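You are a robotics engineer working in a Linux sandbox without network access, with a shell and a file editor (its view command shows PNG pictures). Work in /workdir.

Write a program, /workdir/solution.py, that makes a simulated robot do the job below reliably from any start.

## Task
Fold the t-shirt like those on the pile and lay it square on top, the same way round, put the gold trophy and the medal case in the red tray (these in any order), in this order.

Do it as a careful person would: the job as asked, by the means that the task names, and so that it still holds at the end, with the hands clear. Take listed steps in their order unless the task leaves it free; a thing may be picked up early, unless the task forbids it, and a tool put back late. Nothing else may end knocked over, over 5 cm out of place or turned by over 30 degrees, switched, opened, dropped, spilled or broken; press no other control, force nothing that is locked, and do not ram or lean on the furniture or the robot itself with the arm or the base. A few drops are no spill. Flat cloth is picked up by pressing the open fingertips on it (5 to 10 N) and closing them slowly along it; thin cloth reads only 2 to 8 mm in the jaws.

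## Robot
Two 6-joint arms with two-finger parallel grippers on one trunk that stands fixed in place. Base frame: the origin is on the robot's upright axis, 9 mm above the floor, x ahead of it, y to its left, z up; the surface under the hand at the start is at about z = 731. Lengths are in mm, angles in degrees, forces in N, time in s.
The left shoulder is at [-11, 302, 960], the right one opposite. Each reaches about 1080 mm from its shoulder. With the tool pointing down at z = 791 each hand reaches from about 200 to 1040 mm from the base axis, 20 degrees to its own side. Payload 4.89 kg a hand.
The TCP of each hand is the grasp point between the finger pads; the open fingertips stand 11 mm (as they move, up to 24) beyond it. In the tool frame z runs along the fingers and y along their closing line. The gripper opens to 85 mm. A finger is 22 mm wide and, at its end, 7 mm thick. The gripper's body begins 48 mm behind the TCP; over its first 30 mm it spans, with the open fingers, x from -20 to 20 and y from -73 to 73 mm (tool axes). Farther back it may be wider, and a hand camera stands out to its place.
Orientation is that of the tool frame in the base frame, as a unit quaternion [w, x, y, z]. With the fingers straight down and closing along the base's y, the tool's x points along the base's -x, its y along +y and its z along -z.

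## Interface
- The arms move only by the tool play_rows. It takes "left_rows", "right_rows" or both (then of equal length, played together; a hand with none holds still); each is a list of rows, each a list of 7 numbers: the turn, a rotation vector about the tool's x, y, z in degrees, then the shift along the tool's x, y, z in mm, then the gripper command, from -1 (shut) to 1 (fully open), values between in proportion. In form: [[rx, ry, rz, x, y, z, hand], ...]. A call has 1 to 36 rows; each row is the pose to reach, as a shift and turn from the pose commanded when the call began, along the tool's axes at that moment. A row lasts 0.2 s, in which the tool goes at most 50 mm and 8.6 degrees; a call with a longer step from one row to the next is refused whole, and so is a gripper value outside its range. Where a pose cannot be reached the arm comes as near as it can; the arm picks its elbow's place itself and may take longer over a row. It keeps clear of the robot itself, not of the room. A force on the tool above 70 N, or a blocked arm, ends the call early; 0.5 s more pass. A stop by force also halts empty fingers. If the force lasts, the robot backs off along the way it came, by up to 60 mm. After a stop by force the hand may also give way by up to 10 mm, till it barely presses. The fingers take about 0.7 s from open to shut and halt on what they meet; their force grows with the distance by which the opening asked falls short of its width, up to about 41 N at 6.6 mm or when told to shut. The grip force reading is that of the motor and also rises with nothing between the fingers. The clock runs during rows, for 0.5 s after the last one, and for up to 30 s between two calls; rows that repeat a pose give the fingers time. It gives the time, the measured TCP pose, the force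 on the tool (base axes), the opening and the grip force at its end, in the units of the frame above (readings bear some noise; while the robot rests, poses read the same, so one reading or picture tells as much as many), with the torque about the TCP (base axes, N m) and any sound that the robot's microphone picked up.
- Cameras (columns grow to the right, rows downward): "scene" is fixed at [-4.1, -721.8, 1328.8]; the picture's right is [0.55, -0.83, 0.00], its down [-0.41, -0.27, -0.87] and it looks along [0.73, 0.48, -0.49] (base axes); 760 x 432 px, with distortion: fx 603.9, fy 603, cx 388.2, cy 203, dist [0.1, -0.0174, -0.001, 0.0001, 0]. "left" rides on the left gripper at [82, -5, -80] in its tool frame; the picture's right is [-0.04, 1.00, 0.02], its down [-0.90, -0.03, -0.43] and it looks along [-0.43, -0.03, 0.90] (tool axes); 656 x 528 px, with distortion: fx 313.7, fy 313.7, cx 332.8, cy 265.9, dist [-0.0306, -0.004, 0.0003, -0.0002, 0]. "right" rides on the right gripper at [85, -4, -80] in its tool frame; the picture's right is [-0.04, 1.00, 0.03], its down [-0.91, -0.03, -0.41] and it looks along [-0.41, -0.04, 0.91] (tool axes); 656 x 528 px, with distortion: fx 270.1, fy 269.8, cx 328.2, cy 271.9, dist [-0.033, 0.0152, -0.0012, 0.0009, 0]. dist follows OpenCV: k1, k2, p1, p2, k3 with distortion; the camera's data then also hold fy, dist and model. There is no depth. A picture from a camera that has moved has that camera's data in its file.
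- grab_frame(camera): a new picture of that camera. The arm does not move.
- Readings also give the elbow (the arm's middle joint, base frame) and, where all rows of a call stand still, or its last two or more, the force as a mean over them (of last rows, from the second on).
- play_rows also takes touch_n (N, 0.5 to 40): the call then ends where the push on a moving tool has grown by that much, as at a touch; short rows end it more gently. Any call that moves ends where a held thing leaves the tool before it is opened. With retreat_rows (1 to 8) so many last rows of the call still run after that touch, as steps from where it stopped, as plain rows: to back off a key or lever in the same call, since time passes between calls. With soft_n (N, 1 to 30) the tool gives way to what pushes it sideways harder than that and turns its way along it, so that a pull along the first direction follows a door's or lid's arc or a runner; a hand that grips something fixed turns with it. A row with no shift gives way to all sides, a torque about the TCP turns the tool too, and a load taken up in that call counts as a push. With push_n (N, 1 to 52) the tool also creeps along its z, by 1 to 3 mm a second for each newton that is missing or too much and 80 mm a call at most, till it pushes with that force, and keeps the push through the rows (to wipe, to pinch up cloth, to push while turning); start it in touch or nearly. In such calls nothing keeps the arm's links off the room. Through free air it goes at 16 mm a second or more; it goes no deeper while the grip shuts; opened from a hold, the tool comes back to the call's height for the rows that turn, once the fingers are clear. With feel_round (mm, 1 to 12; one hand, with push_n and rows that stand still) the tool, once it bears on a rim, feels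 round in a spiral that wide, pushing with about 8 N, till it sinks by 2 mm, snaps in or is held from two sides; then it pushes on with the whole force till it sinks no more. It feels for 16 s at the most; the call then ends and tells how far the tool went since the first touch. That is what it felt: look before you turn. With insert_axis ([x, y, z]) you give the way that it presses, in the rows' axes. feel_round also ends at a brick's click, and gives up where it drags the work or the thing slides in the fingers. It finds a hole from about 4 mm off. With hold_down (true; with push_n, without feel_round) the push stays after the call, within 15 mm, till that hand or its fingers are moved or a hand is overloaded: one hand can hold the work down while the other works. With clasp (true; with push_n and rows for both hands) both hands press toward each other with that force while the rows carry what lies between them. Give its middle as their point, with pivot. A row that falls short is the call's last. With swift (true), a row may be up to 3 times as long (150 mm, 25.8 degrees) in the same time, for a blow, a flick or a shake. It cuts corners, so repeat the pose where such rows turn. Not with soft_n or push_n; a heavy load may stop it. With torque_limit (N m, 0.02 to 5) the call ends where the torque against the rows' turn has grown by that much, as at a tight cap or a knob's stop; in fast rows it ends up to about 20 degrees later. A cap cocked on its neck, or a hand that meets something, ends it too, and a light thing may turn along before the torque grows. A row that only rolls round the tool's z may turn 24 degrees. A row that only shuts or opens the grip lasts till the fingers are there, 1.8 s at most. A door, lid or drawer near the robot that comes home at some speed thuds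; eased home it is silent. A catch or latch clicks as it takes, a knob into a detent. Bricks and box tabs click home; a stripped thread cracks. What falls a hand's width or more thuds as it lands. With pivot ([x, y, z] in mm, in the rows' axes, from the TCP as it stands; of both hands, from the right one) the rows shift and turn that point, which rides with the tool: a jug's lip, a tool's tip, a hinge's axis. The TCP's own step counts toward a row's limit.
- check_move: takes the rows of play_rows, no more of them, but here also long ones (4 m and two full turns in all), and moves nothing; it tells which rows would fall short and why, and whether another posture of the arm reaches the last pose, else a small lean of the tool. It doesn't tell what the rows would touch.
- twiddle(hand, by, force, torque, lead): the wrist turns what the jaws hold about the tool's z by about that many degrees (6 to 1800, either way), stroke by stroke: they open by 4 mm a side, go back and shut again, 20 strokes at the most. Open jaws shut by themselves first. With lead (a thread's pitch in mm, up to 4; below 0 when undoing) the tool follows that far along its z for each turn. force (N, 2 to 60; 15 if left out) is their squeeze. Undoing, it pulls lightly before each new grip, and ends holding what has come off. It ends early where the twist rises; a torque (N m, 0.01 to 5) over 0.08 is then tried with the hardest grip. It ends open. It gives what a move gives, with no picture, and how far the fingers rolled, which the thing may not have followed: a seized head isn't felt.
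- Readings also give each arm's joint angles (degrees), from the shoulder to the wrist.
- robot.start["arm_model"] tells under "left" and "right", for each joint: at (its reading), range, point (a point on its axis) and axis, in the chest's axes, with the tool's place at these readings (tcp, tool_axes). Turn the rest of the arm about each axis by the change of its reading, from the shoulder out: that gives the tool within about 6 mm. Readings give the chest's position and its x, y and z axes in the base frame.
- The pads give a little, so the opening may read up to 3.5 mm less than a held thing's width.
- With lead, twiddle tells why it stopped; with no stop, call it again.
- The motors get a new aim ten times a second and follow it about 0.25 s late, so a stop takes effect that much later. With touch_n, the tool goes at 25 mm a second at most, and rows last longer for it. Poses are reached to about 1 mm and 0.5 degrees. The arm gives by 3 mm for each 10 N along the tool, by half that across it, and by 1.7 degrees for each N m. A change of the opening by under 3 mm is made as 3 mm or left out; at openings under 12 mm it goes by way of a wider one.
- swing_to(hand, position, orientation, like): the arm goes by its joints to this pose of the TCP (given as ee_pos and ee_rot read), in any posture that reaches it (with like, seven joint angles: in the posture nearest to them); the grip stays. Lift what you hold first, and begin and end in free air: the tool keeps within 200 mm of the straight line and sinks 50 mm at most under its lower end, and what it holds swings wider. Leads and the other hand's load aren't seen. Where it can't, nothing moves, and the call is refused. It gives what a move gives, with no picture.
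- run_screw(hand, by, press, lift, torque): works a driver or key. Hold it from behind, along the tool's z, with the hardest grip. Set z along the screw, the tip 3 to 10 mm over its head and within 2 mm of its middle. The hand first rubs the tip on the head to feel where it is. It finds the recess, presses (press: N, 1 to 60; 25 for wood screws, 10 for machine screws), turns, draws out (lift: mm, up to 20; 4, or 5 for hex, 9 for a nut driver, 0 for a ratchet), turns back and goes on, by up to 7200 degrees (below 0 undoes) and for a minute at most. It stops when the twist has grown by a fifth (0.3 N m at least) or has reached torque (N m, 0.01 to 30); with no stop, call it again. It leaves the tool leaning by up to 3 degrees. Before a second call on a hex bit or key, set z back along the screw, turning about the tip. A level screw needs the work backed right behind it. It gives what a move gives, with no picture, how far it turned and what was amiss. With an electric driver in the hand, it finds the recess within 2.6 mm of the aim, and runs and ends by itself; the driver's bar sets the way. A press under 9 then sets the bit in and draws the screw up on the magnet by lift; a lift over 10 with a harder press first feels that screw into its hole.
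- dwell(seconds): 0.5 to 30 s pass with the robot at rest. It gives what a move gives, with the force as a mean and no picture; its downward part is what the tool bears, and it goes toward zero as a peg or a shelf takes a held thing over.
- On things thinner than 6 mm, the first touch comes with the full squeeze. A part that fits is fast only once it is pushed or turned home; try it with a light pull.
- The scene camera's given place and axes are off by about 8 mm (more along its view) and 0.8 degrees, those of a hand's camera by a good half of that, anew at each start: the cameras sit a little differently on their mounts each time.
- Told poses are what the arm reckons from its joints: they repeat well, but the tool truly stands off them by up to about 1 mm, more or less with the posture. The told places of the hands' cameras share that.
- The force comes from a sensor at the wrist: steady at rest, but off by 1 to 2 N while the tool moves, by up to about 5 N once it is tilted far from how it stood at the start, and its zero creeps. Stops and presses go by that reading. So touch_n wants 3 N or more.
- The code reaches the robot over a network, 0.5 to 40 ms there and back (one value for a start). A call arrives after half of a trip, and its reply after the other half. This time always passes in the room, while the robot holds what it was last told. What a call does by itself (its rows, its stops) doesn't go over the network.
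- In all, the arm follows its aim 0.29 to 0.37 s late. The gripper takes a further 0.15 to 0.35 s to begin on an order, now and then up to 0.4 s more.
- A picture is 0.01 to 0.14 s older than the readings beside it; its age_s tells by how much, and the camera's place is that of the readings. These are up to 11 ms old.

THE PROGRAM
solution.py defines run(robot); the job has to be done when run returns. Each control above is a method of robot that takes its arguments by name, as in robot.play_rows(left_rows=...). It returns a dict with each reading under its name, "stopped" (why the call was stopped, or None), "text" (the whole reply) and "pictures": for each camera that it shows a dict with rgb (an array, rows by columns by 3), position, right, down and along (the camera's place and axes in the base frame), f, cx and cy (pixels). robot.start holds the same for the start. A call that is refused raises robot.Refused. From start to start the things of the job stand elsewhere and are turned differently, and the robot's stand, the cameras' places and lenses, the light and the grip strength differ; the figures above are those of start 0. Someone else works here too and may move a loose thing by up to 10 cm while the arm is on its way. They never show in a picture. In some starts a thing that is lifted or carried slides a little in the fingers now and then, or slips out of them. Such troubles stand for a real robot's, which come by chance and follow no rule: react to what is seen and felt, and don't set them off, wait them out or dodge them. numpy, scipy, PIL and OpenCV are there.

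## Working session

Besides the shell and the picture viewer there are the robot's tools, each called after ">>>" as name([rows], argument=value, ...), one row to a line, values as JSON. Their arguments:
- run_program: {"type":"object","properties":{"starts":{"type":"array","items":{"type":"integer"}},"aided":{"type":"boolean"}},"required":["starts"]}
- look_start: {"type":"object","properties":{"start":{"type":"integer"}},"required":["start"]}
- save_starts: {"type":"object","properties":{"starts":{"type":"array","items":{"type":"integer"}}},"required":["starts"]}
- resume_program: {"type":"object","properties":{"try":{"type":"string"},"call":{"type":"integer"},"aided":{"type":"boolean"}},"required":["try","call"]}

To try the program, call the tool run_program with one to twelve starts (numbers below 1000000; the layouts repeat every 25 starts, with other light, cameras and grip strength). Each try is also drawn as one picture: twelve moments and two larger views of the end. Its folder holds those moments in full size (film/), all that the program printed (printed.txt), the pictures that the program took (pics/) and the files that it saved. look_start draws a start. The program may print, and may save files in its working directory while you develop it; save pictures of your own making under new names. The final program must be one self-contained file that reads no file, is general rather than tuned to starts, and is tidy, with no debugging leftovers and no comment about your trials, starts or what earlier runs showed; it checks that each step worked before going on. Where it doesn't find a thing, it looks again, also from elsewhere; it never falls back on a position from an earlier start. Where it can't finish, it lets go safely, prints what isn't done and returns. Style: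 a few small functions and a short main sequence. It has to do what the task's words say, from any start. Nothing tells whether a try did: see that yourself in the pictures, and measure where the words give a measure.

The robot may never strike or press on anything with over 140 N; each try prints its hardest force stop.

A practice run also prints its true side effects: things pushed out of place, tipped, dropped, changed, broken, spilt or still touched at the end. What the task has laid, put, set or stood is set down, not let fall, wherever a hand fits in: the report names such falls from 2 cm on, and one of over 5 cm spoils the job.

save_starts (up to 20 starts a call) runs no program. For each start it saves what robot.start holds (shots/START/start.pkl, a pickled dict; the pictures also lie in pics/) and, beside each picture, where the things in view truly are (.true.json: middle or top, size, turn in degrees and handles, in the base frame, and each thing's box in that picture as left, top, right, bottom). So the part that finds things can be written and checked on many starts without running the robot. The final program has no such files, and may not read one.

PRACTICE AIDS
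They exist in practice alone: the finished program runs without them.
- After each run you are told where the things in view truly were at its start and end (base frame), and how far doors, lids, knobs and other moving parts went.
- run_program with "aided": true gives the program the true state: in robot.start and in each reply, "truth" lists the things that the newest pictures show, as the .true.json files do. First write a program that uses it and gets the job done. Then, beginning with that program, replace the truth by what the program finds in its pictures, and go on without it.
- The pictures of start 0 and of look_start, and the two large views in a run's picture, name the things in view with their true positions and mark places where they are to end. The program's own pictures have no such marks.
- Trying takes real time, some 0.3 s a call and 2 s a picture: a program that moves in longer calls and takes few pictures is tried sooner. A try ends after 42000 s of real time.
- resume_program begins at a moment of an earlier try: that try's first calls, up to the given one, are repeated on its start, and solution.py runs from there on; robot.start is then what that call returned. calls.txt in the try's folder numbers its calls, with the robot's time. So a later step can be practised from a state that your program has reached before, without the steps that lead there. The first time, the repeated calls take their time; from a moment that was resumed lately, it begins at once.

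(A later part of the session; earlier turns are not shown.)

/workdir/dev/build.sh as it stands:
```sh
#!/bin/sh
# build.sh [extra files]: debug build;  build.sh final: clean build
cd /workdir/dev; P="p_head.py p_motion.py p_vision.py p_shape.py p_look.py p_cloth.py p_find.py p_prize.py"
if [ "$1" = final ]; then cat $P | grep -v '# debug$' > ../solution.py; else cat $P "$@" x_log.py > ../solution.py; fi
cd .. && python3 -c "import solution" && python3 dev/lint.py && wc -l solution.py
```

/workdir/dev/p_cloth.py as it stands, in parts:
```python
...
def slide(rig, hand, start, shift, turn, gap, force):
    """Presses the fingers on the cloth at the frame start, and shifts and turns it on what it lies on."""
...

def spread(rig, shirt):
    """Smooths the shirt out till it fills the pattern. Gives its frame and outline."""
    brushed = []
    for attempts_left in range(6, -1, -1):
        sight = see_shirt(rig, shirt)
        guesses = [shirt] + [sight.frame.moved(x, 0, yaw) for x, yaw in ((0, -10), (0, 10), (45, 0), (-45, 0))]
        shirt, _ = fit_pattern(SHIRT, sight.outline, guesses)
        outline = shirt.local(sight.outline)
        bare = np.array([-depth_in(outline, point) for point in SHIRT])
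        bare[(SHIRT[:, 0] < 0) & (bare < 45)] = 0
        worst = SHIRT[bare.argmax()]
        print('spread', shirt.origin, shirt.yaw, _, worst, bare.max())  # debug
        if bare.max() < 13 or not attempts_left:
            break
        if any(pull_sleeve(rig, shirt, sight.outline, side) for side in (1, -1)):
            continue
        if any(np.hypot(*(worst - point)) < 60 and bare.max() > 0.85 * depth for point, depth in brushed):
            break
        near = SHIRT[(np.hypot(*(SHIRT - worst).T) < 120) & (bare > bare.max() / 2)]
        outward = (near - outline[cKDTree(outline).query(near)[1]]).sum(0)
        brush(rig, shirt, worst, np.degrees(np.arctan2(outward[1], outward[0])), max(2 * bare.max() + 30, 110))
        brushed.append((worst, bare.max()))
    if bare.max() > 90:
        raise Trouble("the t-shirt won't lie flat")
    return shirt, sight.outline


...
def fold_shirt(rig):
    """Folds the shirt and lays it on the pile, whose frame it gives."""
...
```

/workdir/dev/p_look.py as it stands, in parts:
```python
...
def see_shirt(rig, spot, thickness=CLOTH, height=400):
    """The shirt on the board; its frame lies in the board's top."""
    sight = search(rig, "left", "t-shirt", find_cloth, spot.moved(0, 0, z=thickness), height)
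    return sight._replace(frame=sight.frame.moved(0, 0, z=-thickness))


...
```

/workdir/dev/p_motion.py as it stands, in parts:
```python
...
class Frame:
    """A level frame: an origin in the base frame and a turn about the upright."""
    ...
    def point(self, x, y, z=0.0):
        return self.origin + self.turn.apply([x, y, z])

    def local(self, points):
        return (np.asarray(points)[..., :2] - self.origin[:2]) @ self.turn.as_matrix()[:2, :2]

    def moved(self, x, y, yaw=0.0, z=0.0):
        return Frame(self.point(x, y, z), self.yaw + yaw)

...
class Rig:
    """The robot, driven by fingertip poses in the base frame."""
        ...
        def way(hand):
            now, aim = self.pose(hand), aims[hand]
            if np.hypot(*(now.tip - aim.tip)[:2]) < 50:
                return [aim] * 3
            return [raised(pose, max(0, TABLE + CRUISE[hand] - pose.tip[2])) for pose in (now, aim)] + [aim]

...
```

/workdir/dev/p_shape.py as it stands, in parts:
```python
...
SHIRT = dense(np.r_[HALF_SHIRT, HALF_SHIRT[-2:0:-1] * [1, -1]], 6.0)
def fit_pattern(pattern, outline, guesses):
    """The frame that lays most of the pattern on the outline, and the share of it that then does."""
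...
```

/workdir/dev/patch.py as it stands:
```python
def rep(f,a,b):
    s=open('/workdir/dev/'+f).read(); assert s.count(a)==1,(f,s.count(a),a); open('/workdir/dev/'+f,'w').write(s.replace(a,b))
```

View /workdir/v/m.jpg

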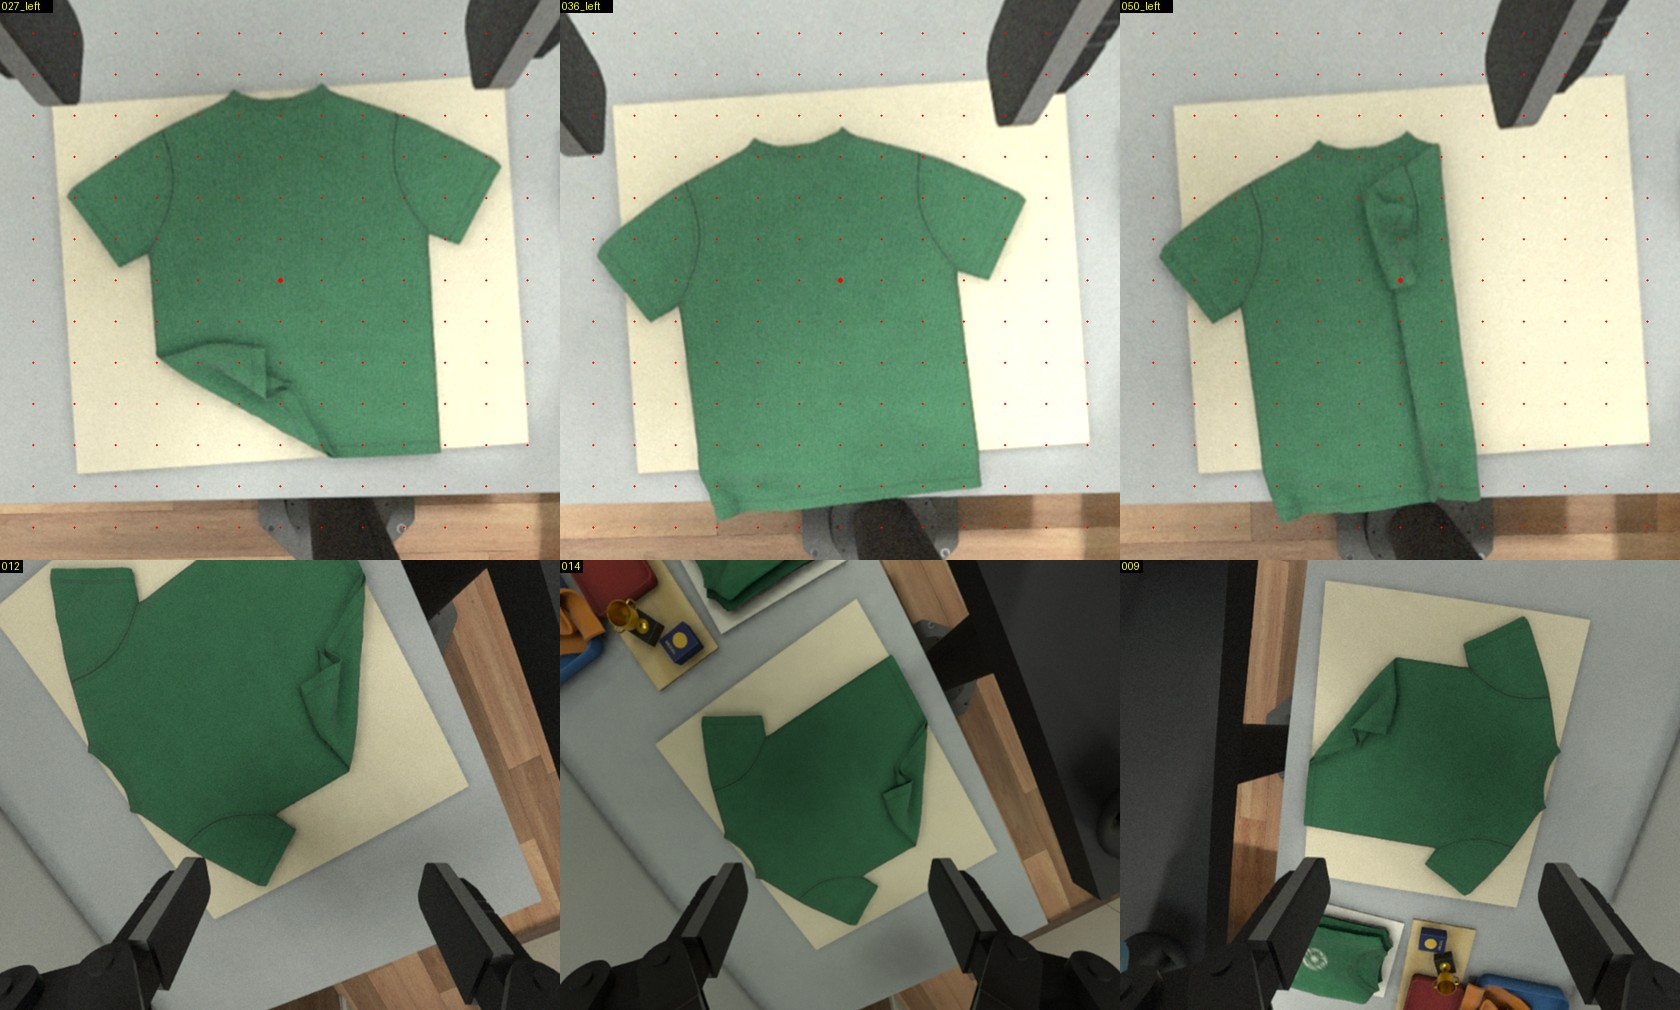

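```bash
cd /workdir/dev && python3 - <<'E'
from patch import rep
rep('p_cloth.py','''def spread(rig, shirt):
    """Smooths the shirt out till it fills the pattern. Gives its frame and outline."""
    brushed = []
    for attempts_left in range(6, -1, -1):
''','''def pull_home(rig, shirt, home):
    """Slides the whole shirt to the frame home, by the part of it that leads the way."""
    lead = 0.8 * SHIRT[(SHIRT @ shirt.local(home.origin) / np.hypot(*SHIRT.T)).argmax()]
    start = shirt.moved(*lead)
    slide(rig, "left", start, home.point(*lead) - start.origin, home.yaw - shirt.yaw, 40, 4)


def spread(rig, shirt):
    """Smooths the shirt out till it fills the pattern, and keeps it in its place. Gives its frame and outline."""
    brushed, home = [], None
    for attempts_left in range(7, -1, -1):
''')
rep('p_cloth.py','''        shirt, _ = fit_pattern(SHIRT, sight.outline, guesses)
''','''        shirt, _ = fit_pattern(SHIRT, sight.outline, guesses)
        home = home or shirt
        if attempts_left and np.hypot(*home.local(shirt.origin)) > 22:
            print('spread', shirt.origin, shirt.yaw, _, 'astray')  # debug
            pull_home(rig, shirt, home)
            shirt = home
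            continue
''')
E
cat > e12.py <<'E'

_spread = spread
def spread(rig, board):
    home = Frame([535, 127, board.origin[2]], 3.5) if board.origin[0] < 600 else Frame([699.6, 33.5, board.origin[2]], -5.7)
    sight = see_shirt(rig, board)
    shirt, _ = fit_pattern(SHIRT, sight.outline, [board, sight.frame])
    print('spread', shirt.origin, shirt.yaw, _, 'astray')
    pull_home(rig, shirt, home)
    return _spread(rig, home)
def run(robot):
    fold_shirt(Rig(robot))
E
./build.sh e12.py
```

```text
unused set()
long lines [805, 824, 826, 827, 828]
832 solution.py
```

>>> resume_program(try="027_start93", call=26)

```text
start 93: the program ran to its end; ended at 214 s after 77 calls; force stops 0; side effects: none; picture: runs/028_start93/film.png
truly, at the start (base frame, mm): green t-shirt middle [545.0, 126.0, 757.0], its own corners (two of the hem, then the upper outer ends) [[319.0, -51.0, 756.0], [442.0, 159.0, 760.0], [636.0, 388.0, 756.0], [672.0, -115.0, 756.0]], the middle of its top edge [741.0, 143.0, 756.0], 97% lying open; gold trophy middle [663.0, -291.0, 786.0], turned 27.0 degrees; prize tray top [662.0, -408.0, 757.0], turned 90.0 degrees; medal case middle [623.0, -238.0, 764.0], turned 95.0 degrees; cream folding board middle [533.0, 128.0, 751.0], turned -86.0 degrees; folded green t-shirt middle [429.0, -331.0, 785.0], turned -90.0 degrees; folded green t-shirt middle [439.0, -329.0, 764.0], turned -93.0 degrees; white shirt board middle [434.0, -326.0, 751.0], turned -91.0 degrees; red tray middle [662.0, -408.0, 764.0], turned 90.0 degrees; small prize board middle [649.0, -344.0, 750.0], turned -87.0 degrees; orange duster middle [819.0, -416.0, 773.0], its own corners [[832.0, -402.0, 755.0], [896.0, -474.0, 758.0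], [868.0, -380.0, 807.0], [722.0, -312.0, 774.0]], 31% lying open
truly, at the end (base frame, mm): green t-shirt middle [419.0, -328.0, 809.0], its own corners (two of the hem, then the upper outer ends) [[528.0, -294.0, 812.0], [531.0, -363.0, 808.0], [406.0, -401.0, 805.0], [376.0, -307.0, 800.0]], the middle of its top edge [523.0, -323.0, 800.0], 26% lying open; gold trophy middle [663.0, -291.0, 786.0], turned 27.0 degrees; prize tray top [662.0, -408.0, 757.0], turned 90.0 degrees; medal case middle [623.0, -238.0, 764.0], turned 95.0 degrees; folded green t-shirt middle [429.0, -331.0, 785.0], turned -90.0 degrees; folded green t-shirt middle [439.0, -329.0, 764.0], turned -93.0 degrees; white shirt board middle [434.0, -326.0, 751.0], turned -91.0 degrees; small prize board middle [649.0, -344.0, 750.0], turned -87.0 degrees; red tray middle [662.0, -408.0, 764.0], turned 90.0 degrees; cream folding board middle [533.0, 128.0, 751.0], turned -86.0 degrees
```

>>> resume_program(try="018_start38", call=28)

```text
start 38: the program ran to its end; ended at 215 s after 77 calls; force stops 0; side effects: none; picture: runs/029_start38/film.png
truly, at the start (base frame, mm): green t-shirt middle [694.0, 35.0, 746.0], its own corners (two of the hem, then the upper outer ends) [[456.0, -109.0, 743.0], [490.0, 222.0, 743.0], [848.0, 265.0, 745.0], [770.0, -219.0, 760.0]], the middle of its top edge [753.0, 45.0, 756.0], 88% lying open; gold trophy middle [751.0, -261.0, 774.0], turned 85.0 degrees; prize tray top [752.0, -485.0, 746.0], turned 80.0 degrees; medal case middle [830.0, -310.0, 751.0], turned 161.0 degrees; folded green t-shirt middle [546.0, -377.0, 772.0], turned -97.0 degrees; folded green t-shirt middle [556.0, -376.0, 751.0], turned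 -100.0 degrees; white shirt board middle [552.0, -373.0, 738.0], turned -98.0 degrees; cream folding board middle [697.0, 33.0, 738.0], turned -96.0 degrees; small prize board middle [765.0, -416.0, 739.0], turned -100.0 degrees; red tray middle [752.0, -485.0, 753.0], turned 80.0 degrees
truly, at the end (base frame, mm): green t-shirt middle [537.0, -371.0, 797.0], its own corners (two of the hem, then the upper outer ends) [[650.0, -356.0, 796.0], [635.0, -418.0, 800.0], [538.0, -374.0, 788.0], [532.0, -313.0, 792.0]], the middle of its top edge [643.0, -382.0, 790.0], 27% lying open; gold trophy middle [751.0, -261.0, 774.0], turned 85.0 degrees; prize tray top [752.0, -485.0, 746.0], turned 80.0 degrees; medal case middle [830.0, -310.0, 751.0], turned 161.0 degrees; folded green t-shirt middle [546.0, -377.0, 772.0], turned -97.0 degrees; folded green t-shirt middle [557.0, -376.0, 751.0], turned -100.0 degrees; white shirt board middle [552.0, -373.0, 738.0], turned -98.0 degrees; small prize board middle [765.0, -416.0, 739.0], turned -100.0 degrees; red tray middle [752.0, -485.0, 753.0], turned 80.0 degrees
```

```bash
cd /workdir/dev && for r in 028_start93 029_start38; do grep -E '^(spread|side|pack|end)|!!' ../runs/$r/log.txt | sed -E 's/([0-9]+\.[0-9])[0-9]+/\1/g' | cut -c1-160; done; python3 stages.py 4 400 'spread|end' 028 029
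```

```text
#16 t=68.7/25 touch_n=3 r[413.4 155.9 779.2] F2.8 o42.2 !! stopped in row 7 (right hand): the force on the tool changed by as much as was asked; the commanded p
spread [481.6 164.1 754.9] 7.3 0.9 astray
#26 t=86.1/66 touch_n=3 l[634.2  56.1 779. ] F2.4 o40.3 !! stopped in row 10 (left hand): the force on the tool changed by as much as was asked; the commanded p
spread [531.4 125.3 754.9] 4.3 0.9 [  15.8 -168.9] 2.7
#33 t=100.0/118 touch_n=3 r[337.3 -50.4 778.6] F2.7 o42.2 !! stopped in row 9 (right hand): the force on the tool changed by as much as was asked; the commanded
#34 t=102.3/137 touch_n=3 l[657.5 -66.5 778.6] F3.3 o41.9 !! stopped in row 9 (left hand): the force on the tool changed by as much as was asked; the commanded 
side -1 True [532.3 121.9 754.9] 4.8 0.9 90.5
#43 t=124.7/279 touch_n=3 r[315.8 265.  779.5] F2.3 o41.6 !! stopped in row 9 (right hand): the force on the tool changed by as much as was asked; the commanded
#44 t=127.0/297 touch_n=3 l[628.4 331.  778.8] F2.5 o41.9 !! stopped in row 9 (left hand): the force on the tool changed by as much as was asked; the commanded 
side 1 True [531.1 123.7 754.9] 2.0 0.9 89.3
#53 t=147.5/402 touch_n=3 r[727.8  43.2 780.8] F2.8 o46.5 !! stopped in row 8 (right hand): the force on the tool changed by as much as was asked; the commanded
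#54 t=149.8/425 touch_n=3 l[720.8 211.7 780.1] F3.3 o45.9 !! stopped in row 9 (left hand): the force on the tool changed by as much as was asked; the commanded 
pack [413.1 117.8 754.9] 1.2 [216.5 181.2]
#61 t=168.8/577 touch_n=3 l[413.8 116.5 776.3] F2.8 o85.1 !! stopped in row 11 (left hand): the force on the tool changed by as much as was asked; the commanded
pack [434.2  97.6 754.9] 2.1 [215.1 182.2]
#70 t=191.8/699 touch_n=3 r[516.2  27.3 778.5] F2.8 o60.4 !! stopped in row 9 (right hand): the force on the tool changed by as much as was asked; the commanded
#71 t=194.2/721 touch_n=3 l[513.3 171.  778.5] F2.5 o61.7 !! stopped in row 9 (left hand): the force on the tool changed by as much as was asked; the commanded 
end [-107.1  -94.2] [113.7  94. ]
#16 t=71.8/27 touch_n=3 r[693.1  22.2 766.2] F2.6 o42.0 !! stopped in row 10 (right hand): the force on the tool changed by as much as was asked; the commanded 
spread [755.2  15.3 742. ] -5.0 0.8 astray
#26 t=89.4/69 touch_n=3 l[577.8  74.7 767. ] F1.7 o40.2 !! stopped in row 10 (left hand): the force on the tool changed by as much as was asked; the commanded p
spread [701.6  34.8 742. ] -4.9 0.9 [220.3 -55.5] 5.0
#33 t=103.0/127 touch_n=3 r[ 483.7 -105.8  765.7] F1.7 o42.3 !! stopped in row 9 (right hand): the force on the tool changed by as much as was asked; the comman
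#34 t=105.2/147 touch_n=3 l[ 791.7 -175.   768.1] F1.6 o42.0 !! stopped in row 8 (left hand): the force on the tool changed by as much as was asked; the command
side -1 True [700.3  31.4 742. ] -4.7 0.9 91.0
#43 t=126.7/312 touch_n=3 r[509.  207.7 765.8] F2.0 o42.0 !! stopped in row 9 (right hand): the force on the tool changed by as much as was asked; the commanded
#44 t=129.0/329 touch_n=3 l[830.  223.9 766.8] F1.9 o42.0 !! stopped in row 9 (left hand): the force on the tool changed by as much as was asked; the commanded 
side 1 True [698.5  27.3 742. ] -8.7 0.8 93.5
#53 t=149.1/456 touch_n=3 r[871.4 -82.7 767.5] F1.7 o45.8 !! stopped in row 8 (right hand): the force on the tool changed by as much as was asked; the commanded
#54 t=151.3/476 touch_n=3 l[894.   84.1 768.3] F2.0 o45.8 !! stopped in row 8 (left hand): the force on the tool changed by as much as was asked; the commanded 
pack [574.8  40.1 742. ] -10.2 [217.4 190.3]
#61 t=169.4/606 touch_n=3 l[575.4  39.6 767.3] F1.7 o85.0 !! stopped in row 10 (left hand): the force on the tool changed by as much as was asked; the commanded
pack [595.7  36.4 742. ] -6.0 [216.3 189.5]
#70 t=192.9/737 touch_n=3 r[670.4 -43.5 765.9] F1.8 o60.5 !! stopped in row 9 (right hand): the force on the tool changed by as much as was asked; the commanded
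#71 t=195.2/761 touch_n=3 l[684.5  99.2 766. ] F2.3 o61.2 !! stopped in row 9 (left hand): the force on the tool changed by as much as was asked; the commanded 
end [-106.1  -93.7] [112.8 100.8]
6
```

View /workdir/v/m.jpg

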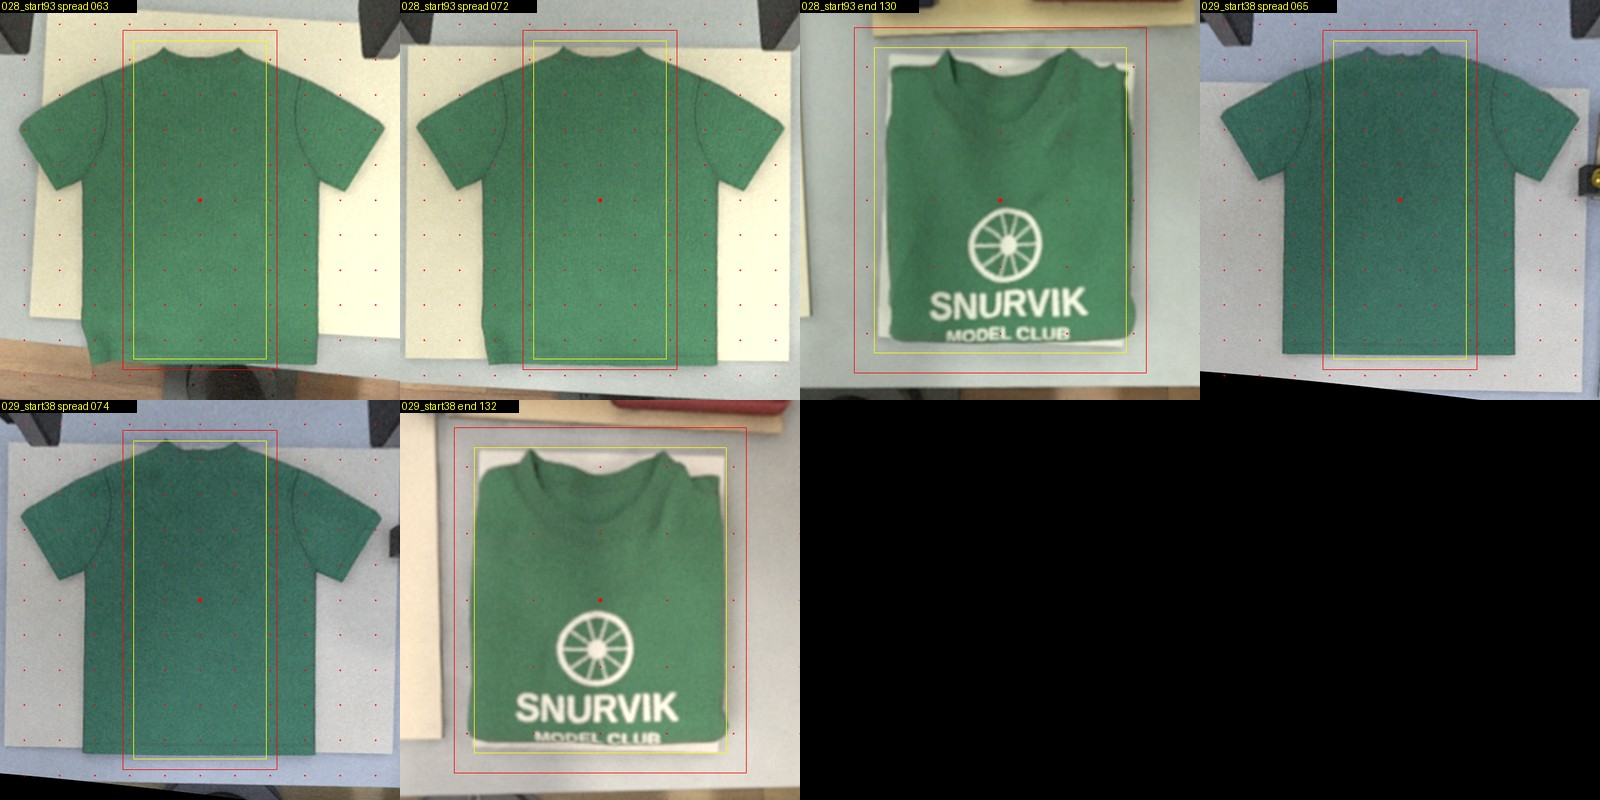

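```bash
cd /workdir/dev; ./build.sh final; grep -n "def pull_home" -A42 ../solution.py; ls ../runs | tail -4
```

```text
unused set()
long lines []
791 solution.py
501:def pull_home(rig, shirt, home):
502-    """Slides the whole shirt to the frame home, by the part of it that leads the way."""
503-    lead = 0.8 * SHIRT[(SHIRT @ shirt.local(home.origin) / np.hypot(*SHIRT.T)).argmax()]
504-    start = shirt.moved(*lead)
505-    slide(rig, "left", start, home.point(*lead) - start.origin, home.yaw - shirt.yaw, 40, 4)
506-
507-
508-def spread(rig, shirt):
509-    """Smooths the shirt out till it fills the pattern, and keeps it in its place. Gives its frame and outline."""
510-    brushed, home = [], None
511-    for attempts_left in range(7, -1, -1):
512-        sight = see_shirt(rig, shirt)
513-        guesses = [shirt] + [sight.frame.moved(x, 0, yaw) for x, yaw in ((0, -10), (0, 10), (45, 0), (-45, 0))]
514-        shirt, _ = fit_pattern(SHIRT, sight.outline, guesses)
515-        home = home or shirt
516-        if attempts_left and np.hypot(*home.local(shirt.origin)) > 22:
517-            pull_home(rig, shirt, home)
518-            shirt = home
519-            continue
520-        outline = shirt.local(sight.outline)
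521-        bare = np.array([-depth_in(outline, point) for point in SHIRT])
522-        bare[(SHIRT[:, 0] < 0) & (bare < 45)] = 0
523-        worst = SHIRT[bare.argmax()]
524-        if bare.max() < 13 or not attempts_left:
525-            break
526-        if any(pull_sleeve(rig, shirt, sight.outline, side) for side in (1, -1)):
527-            continue
528-        if any(np.hypot(*(worst - point)) < 60 and bare.max() > 0.85 * depth for point, depth in brushed):
529-            break
530-        near = SHIRT[(np.hypot(*(SHIRT - worst).T) < 120) & (bare > bare.max() / 2)]
531-        outward = (near - outline[cKDTree(outline).query(near)[1]]).sum(0)
532-        brush(rig, shirt, worst, np.degrees(np.arctan2(outward[1], outward[0])), max(2 * bare.max() + 30, 110))
533-        brushed.append((worst, bare.max()))
534-    if bare.max() > 90:
535-        raise Trouble("the t-shirt won't lie flat")
536-    return shirt, sight.outline
537-
538-
539-def fold_side(rig, shirt, outline, side, crease):
540-    """Folds the sleeve and the flank in along the crease, and again whatever then still sticks out."""
541-    x, y = shirt.local(outline).T
542-    holds = {"left": (113, 180), "right": (x[y * side > 135].min() + 24, 139)}
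543-    for _ in range(4):
027_start96
027_start98
028_start93
029_start38
```

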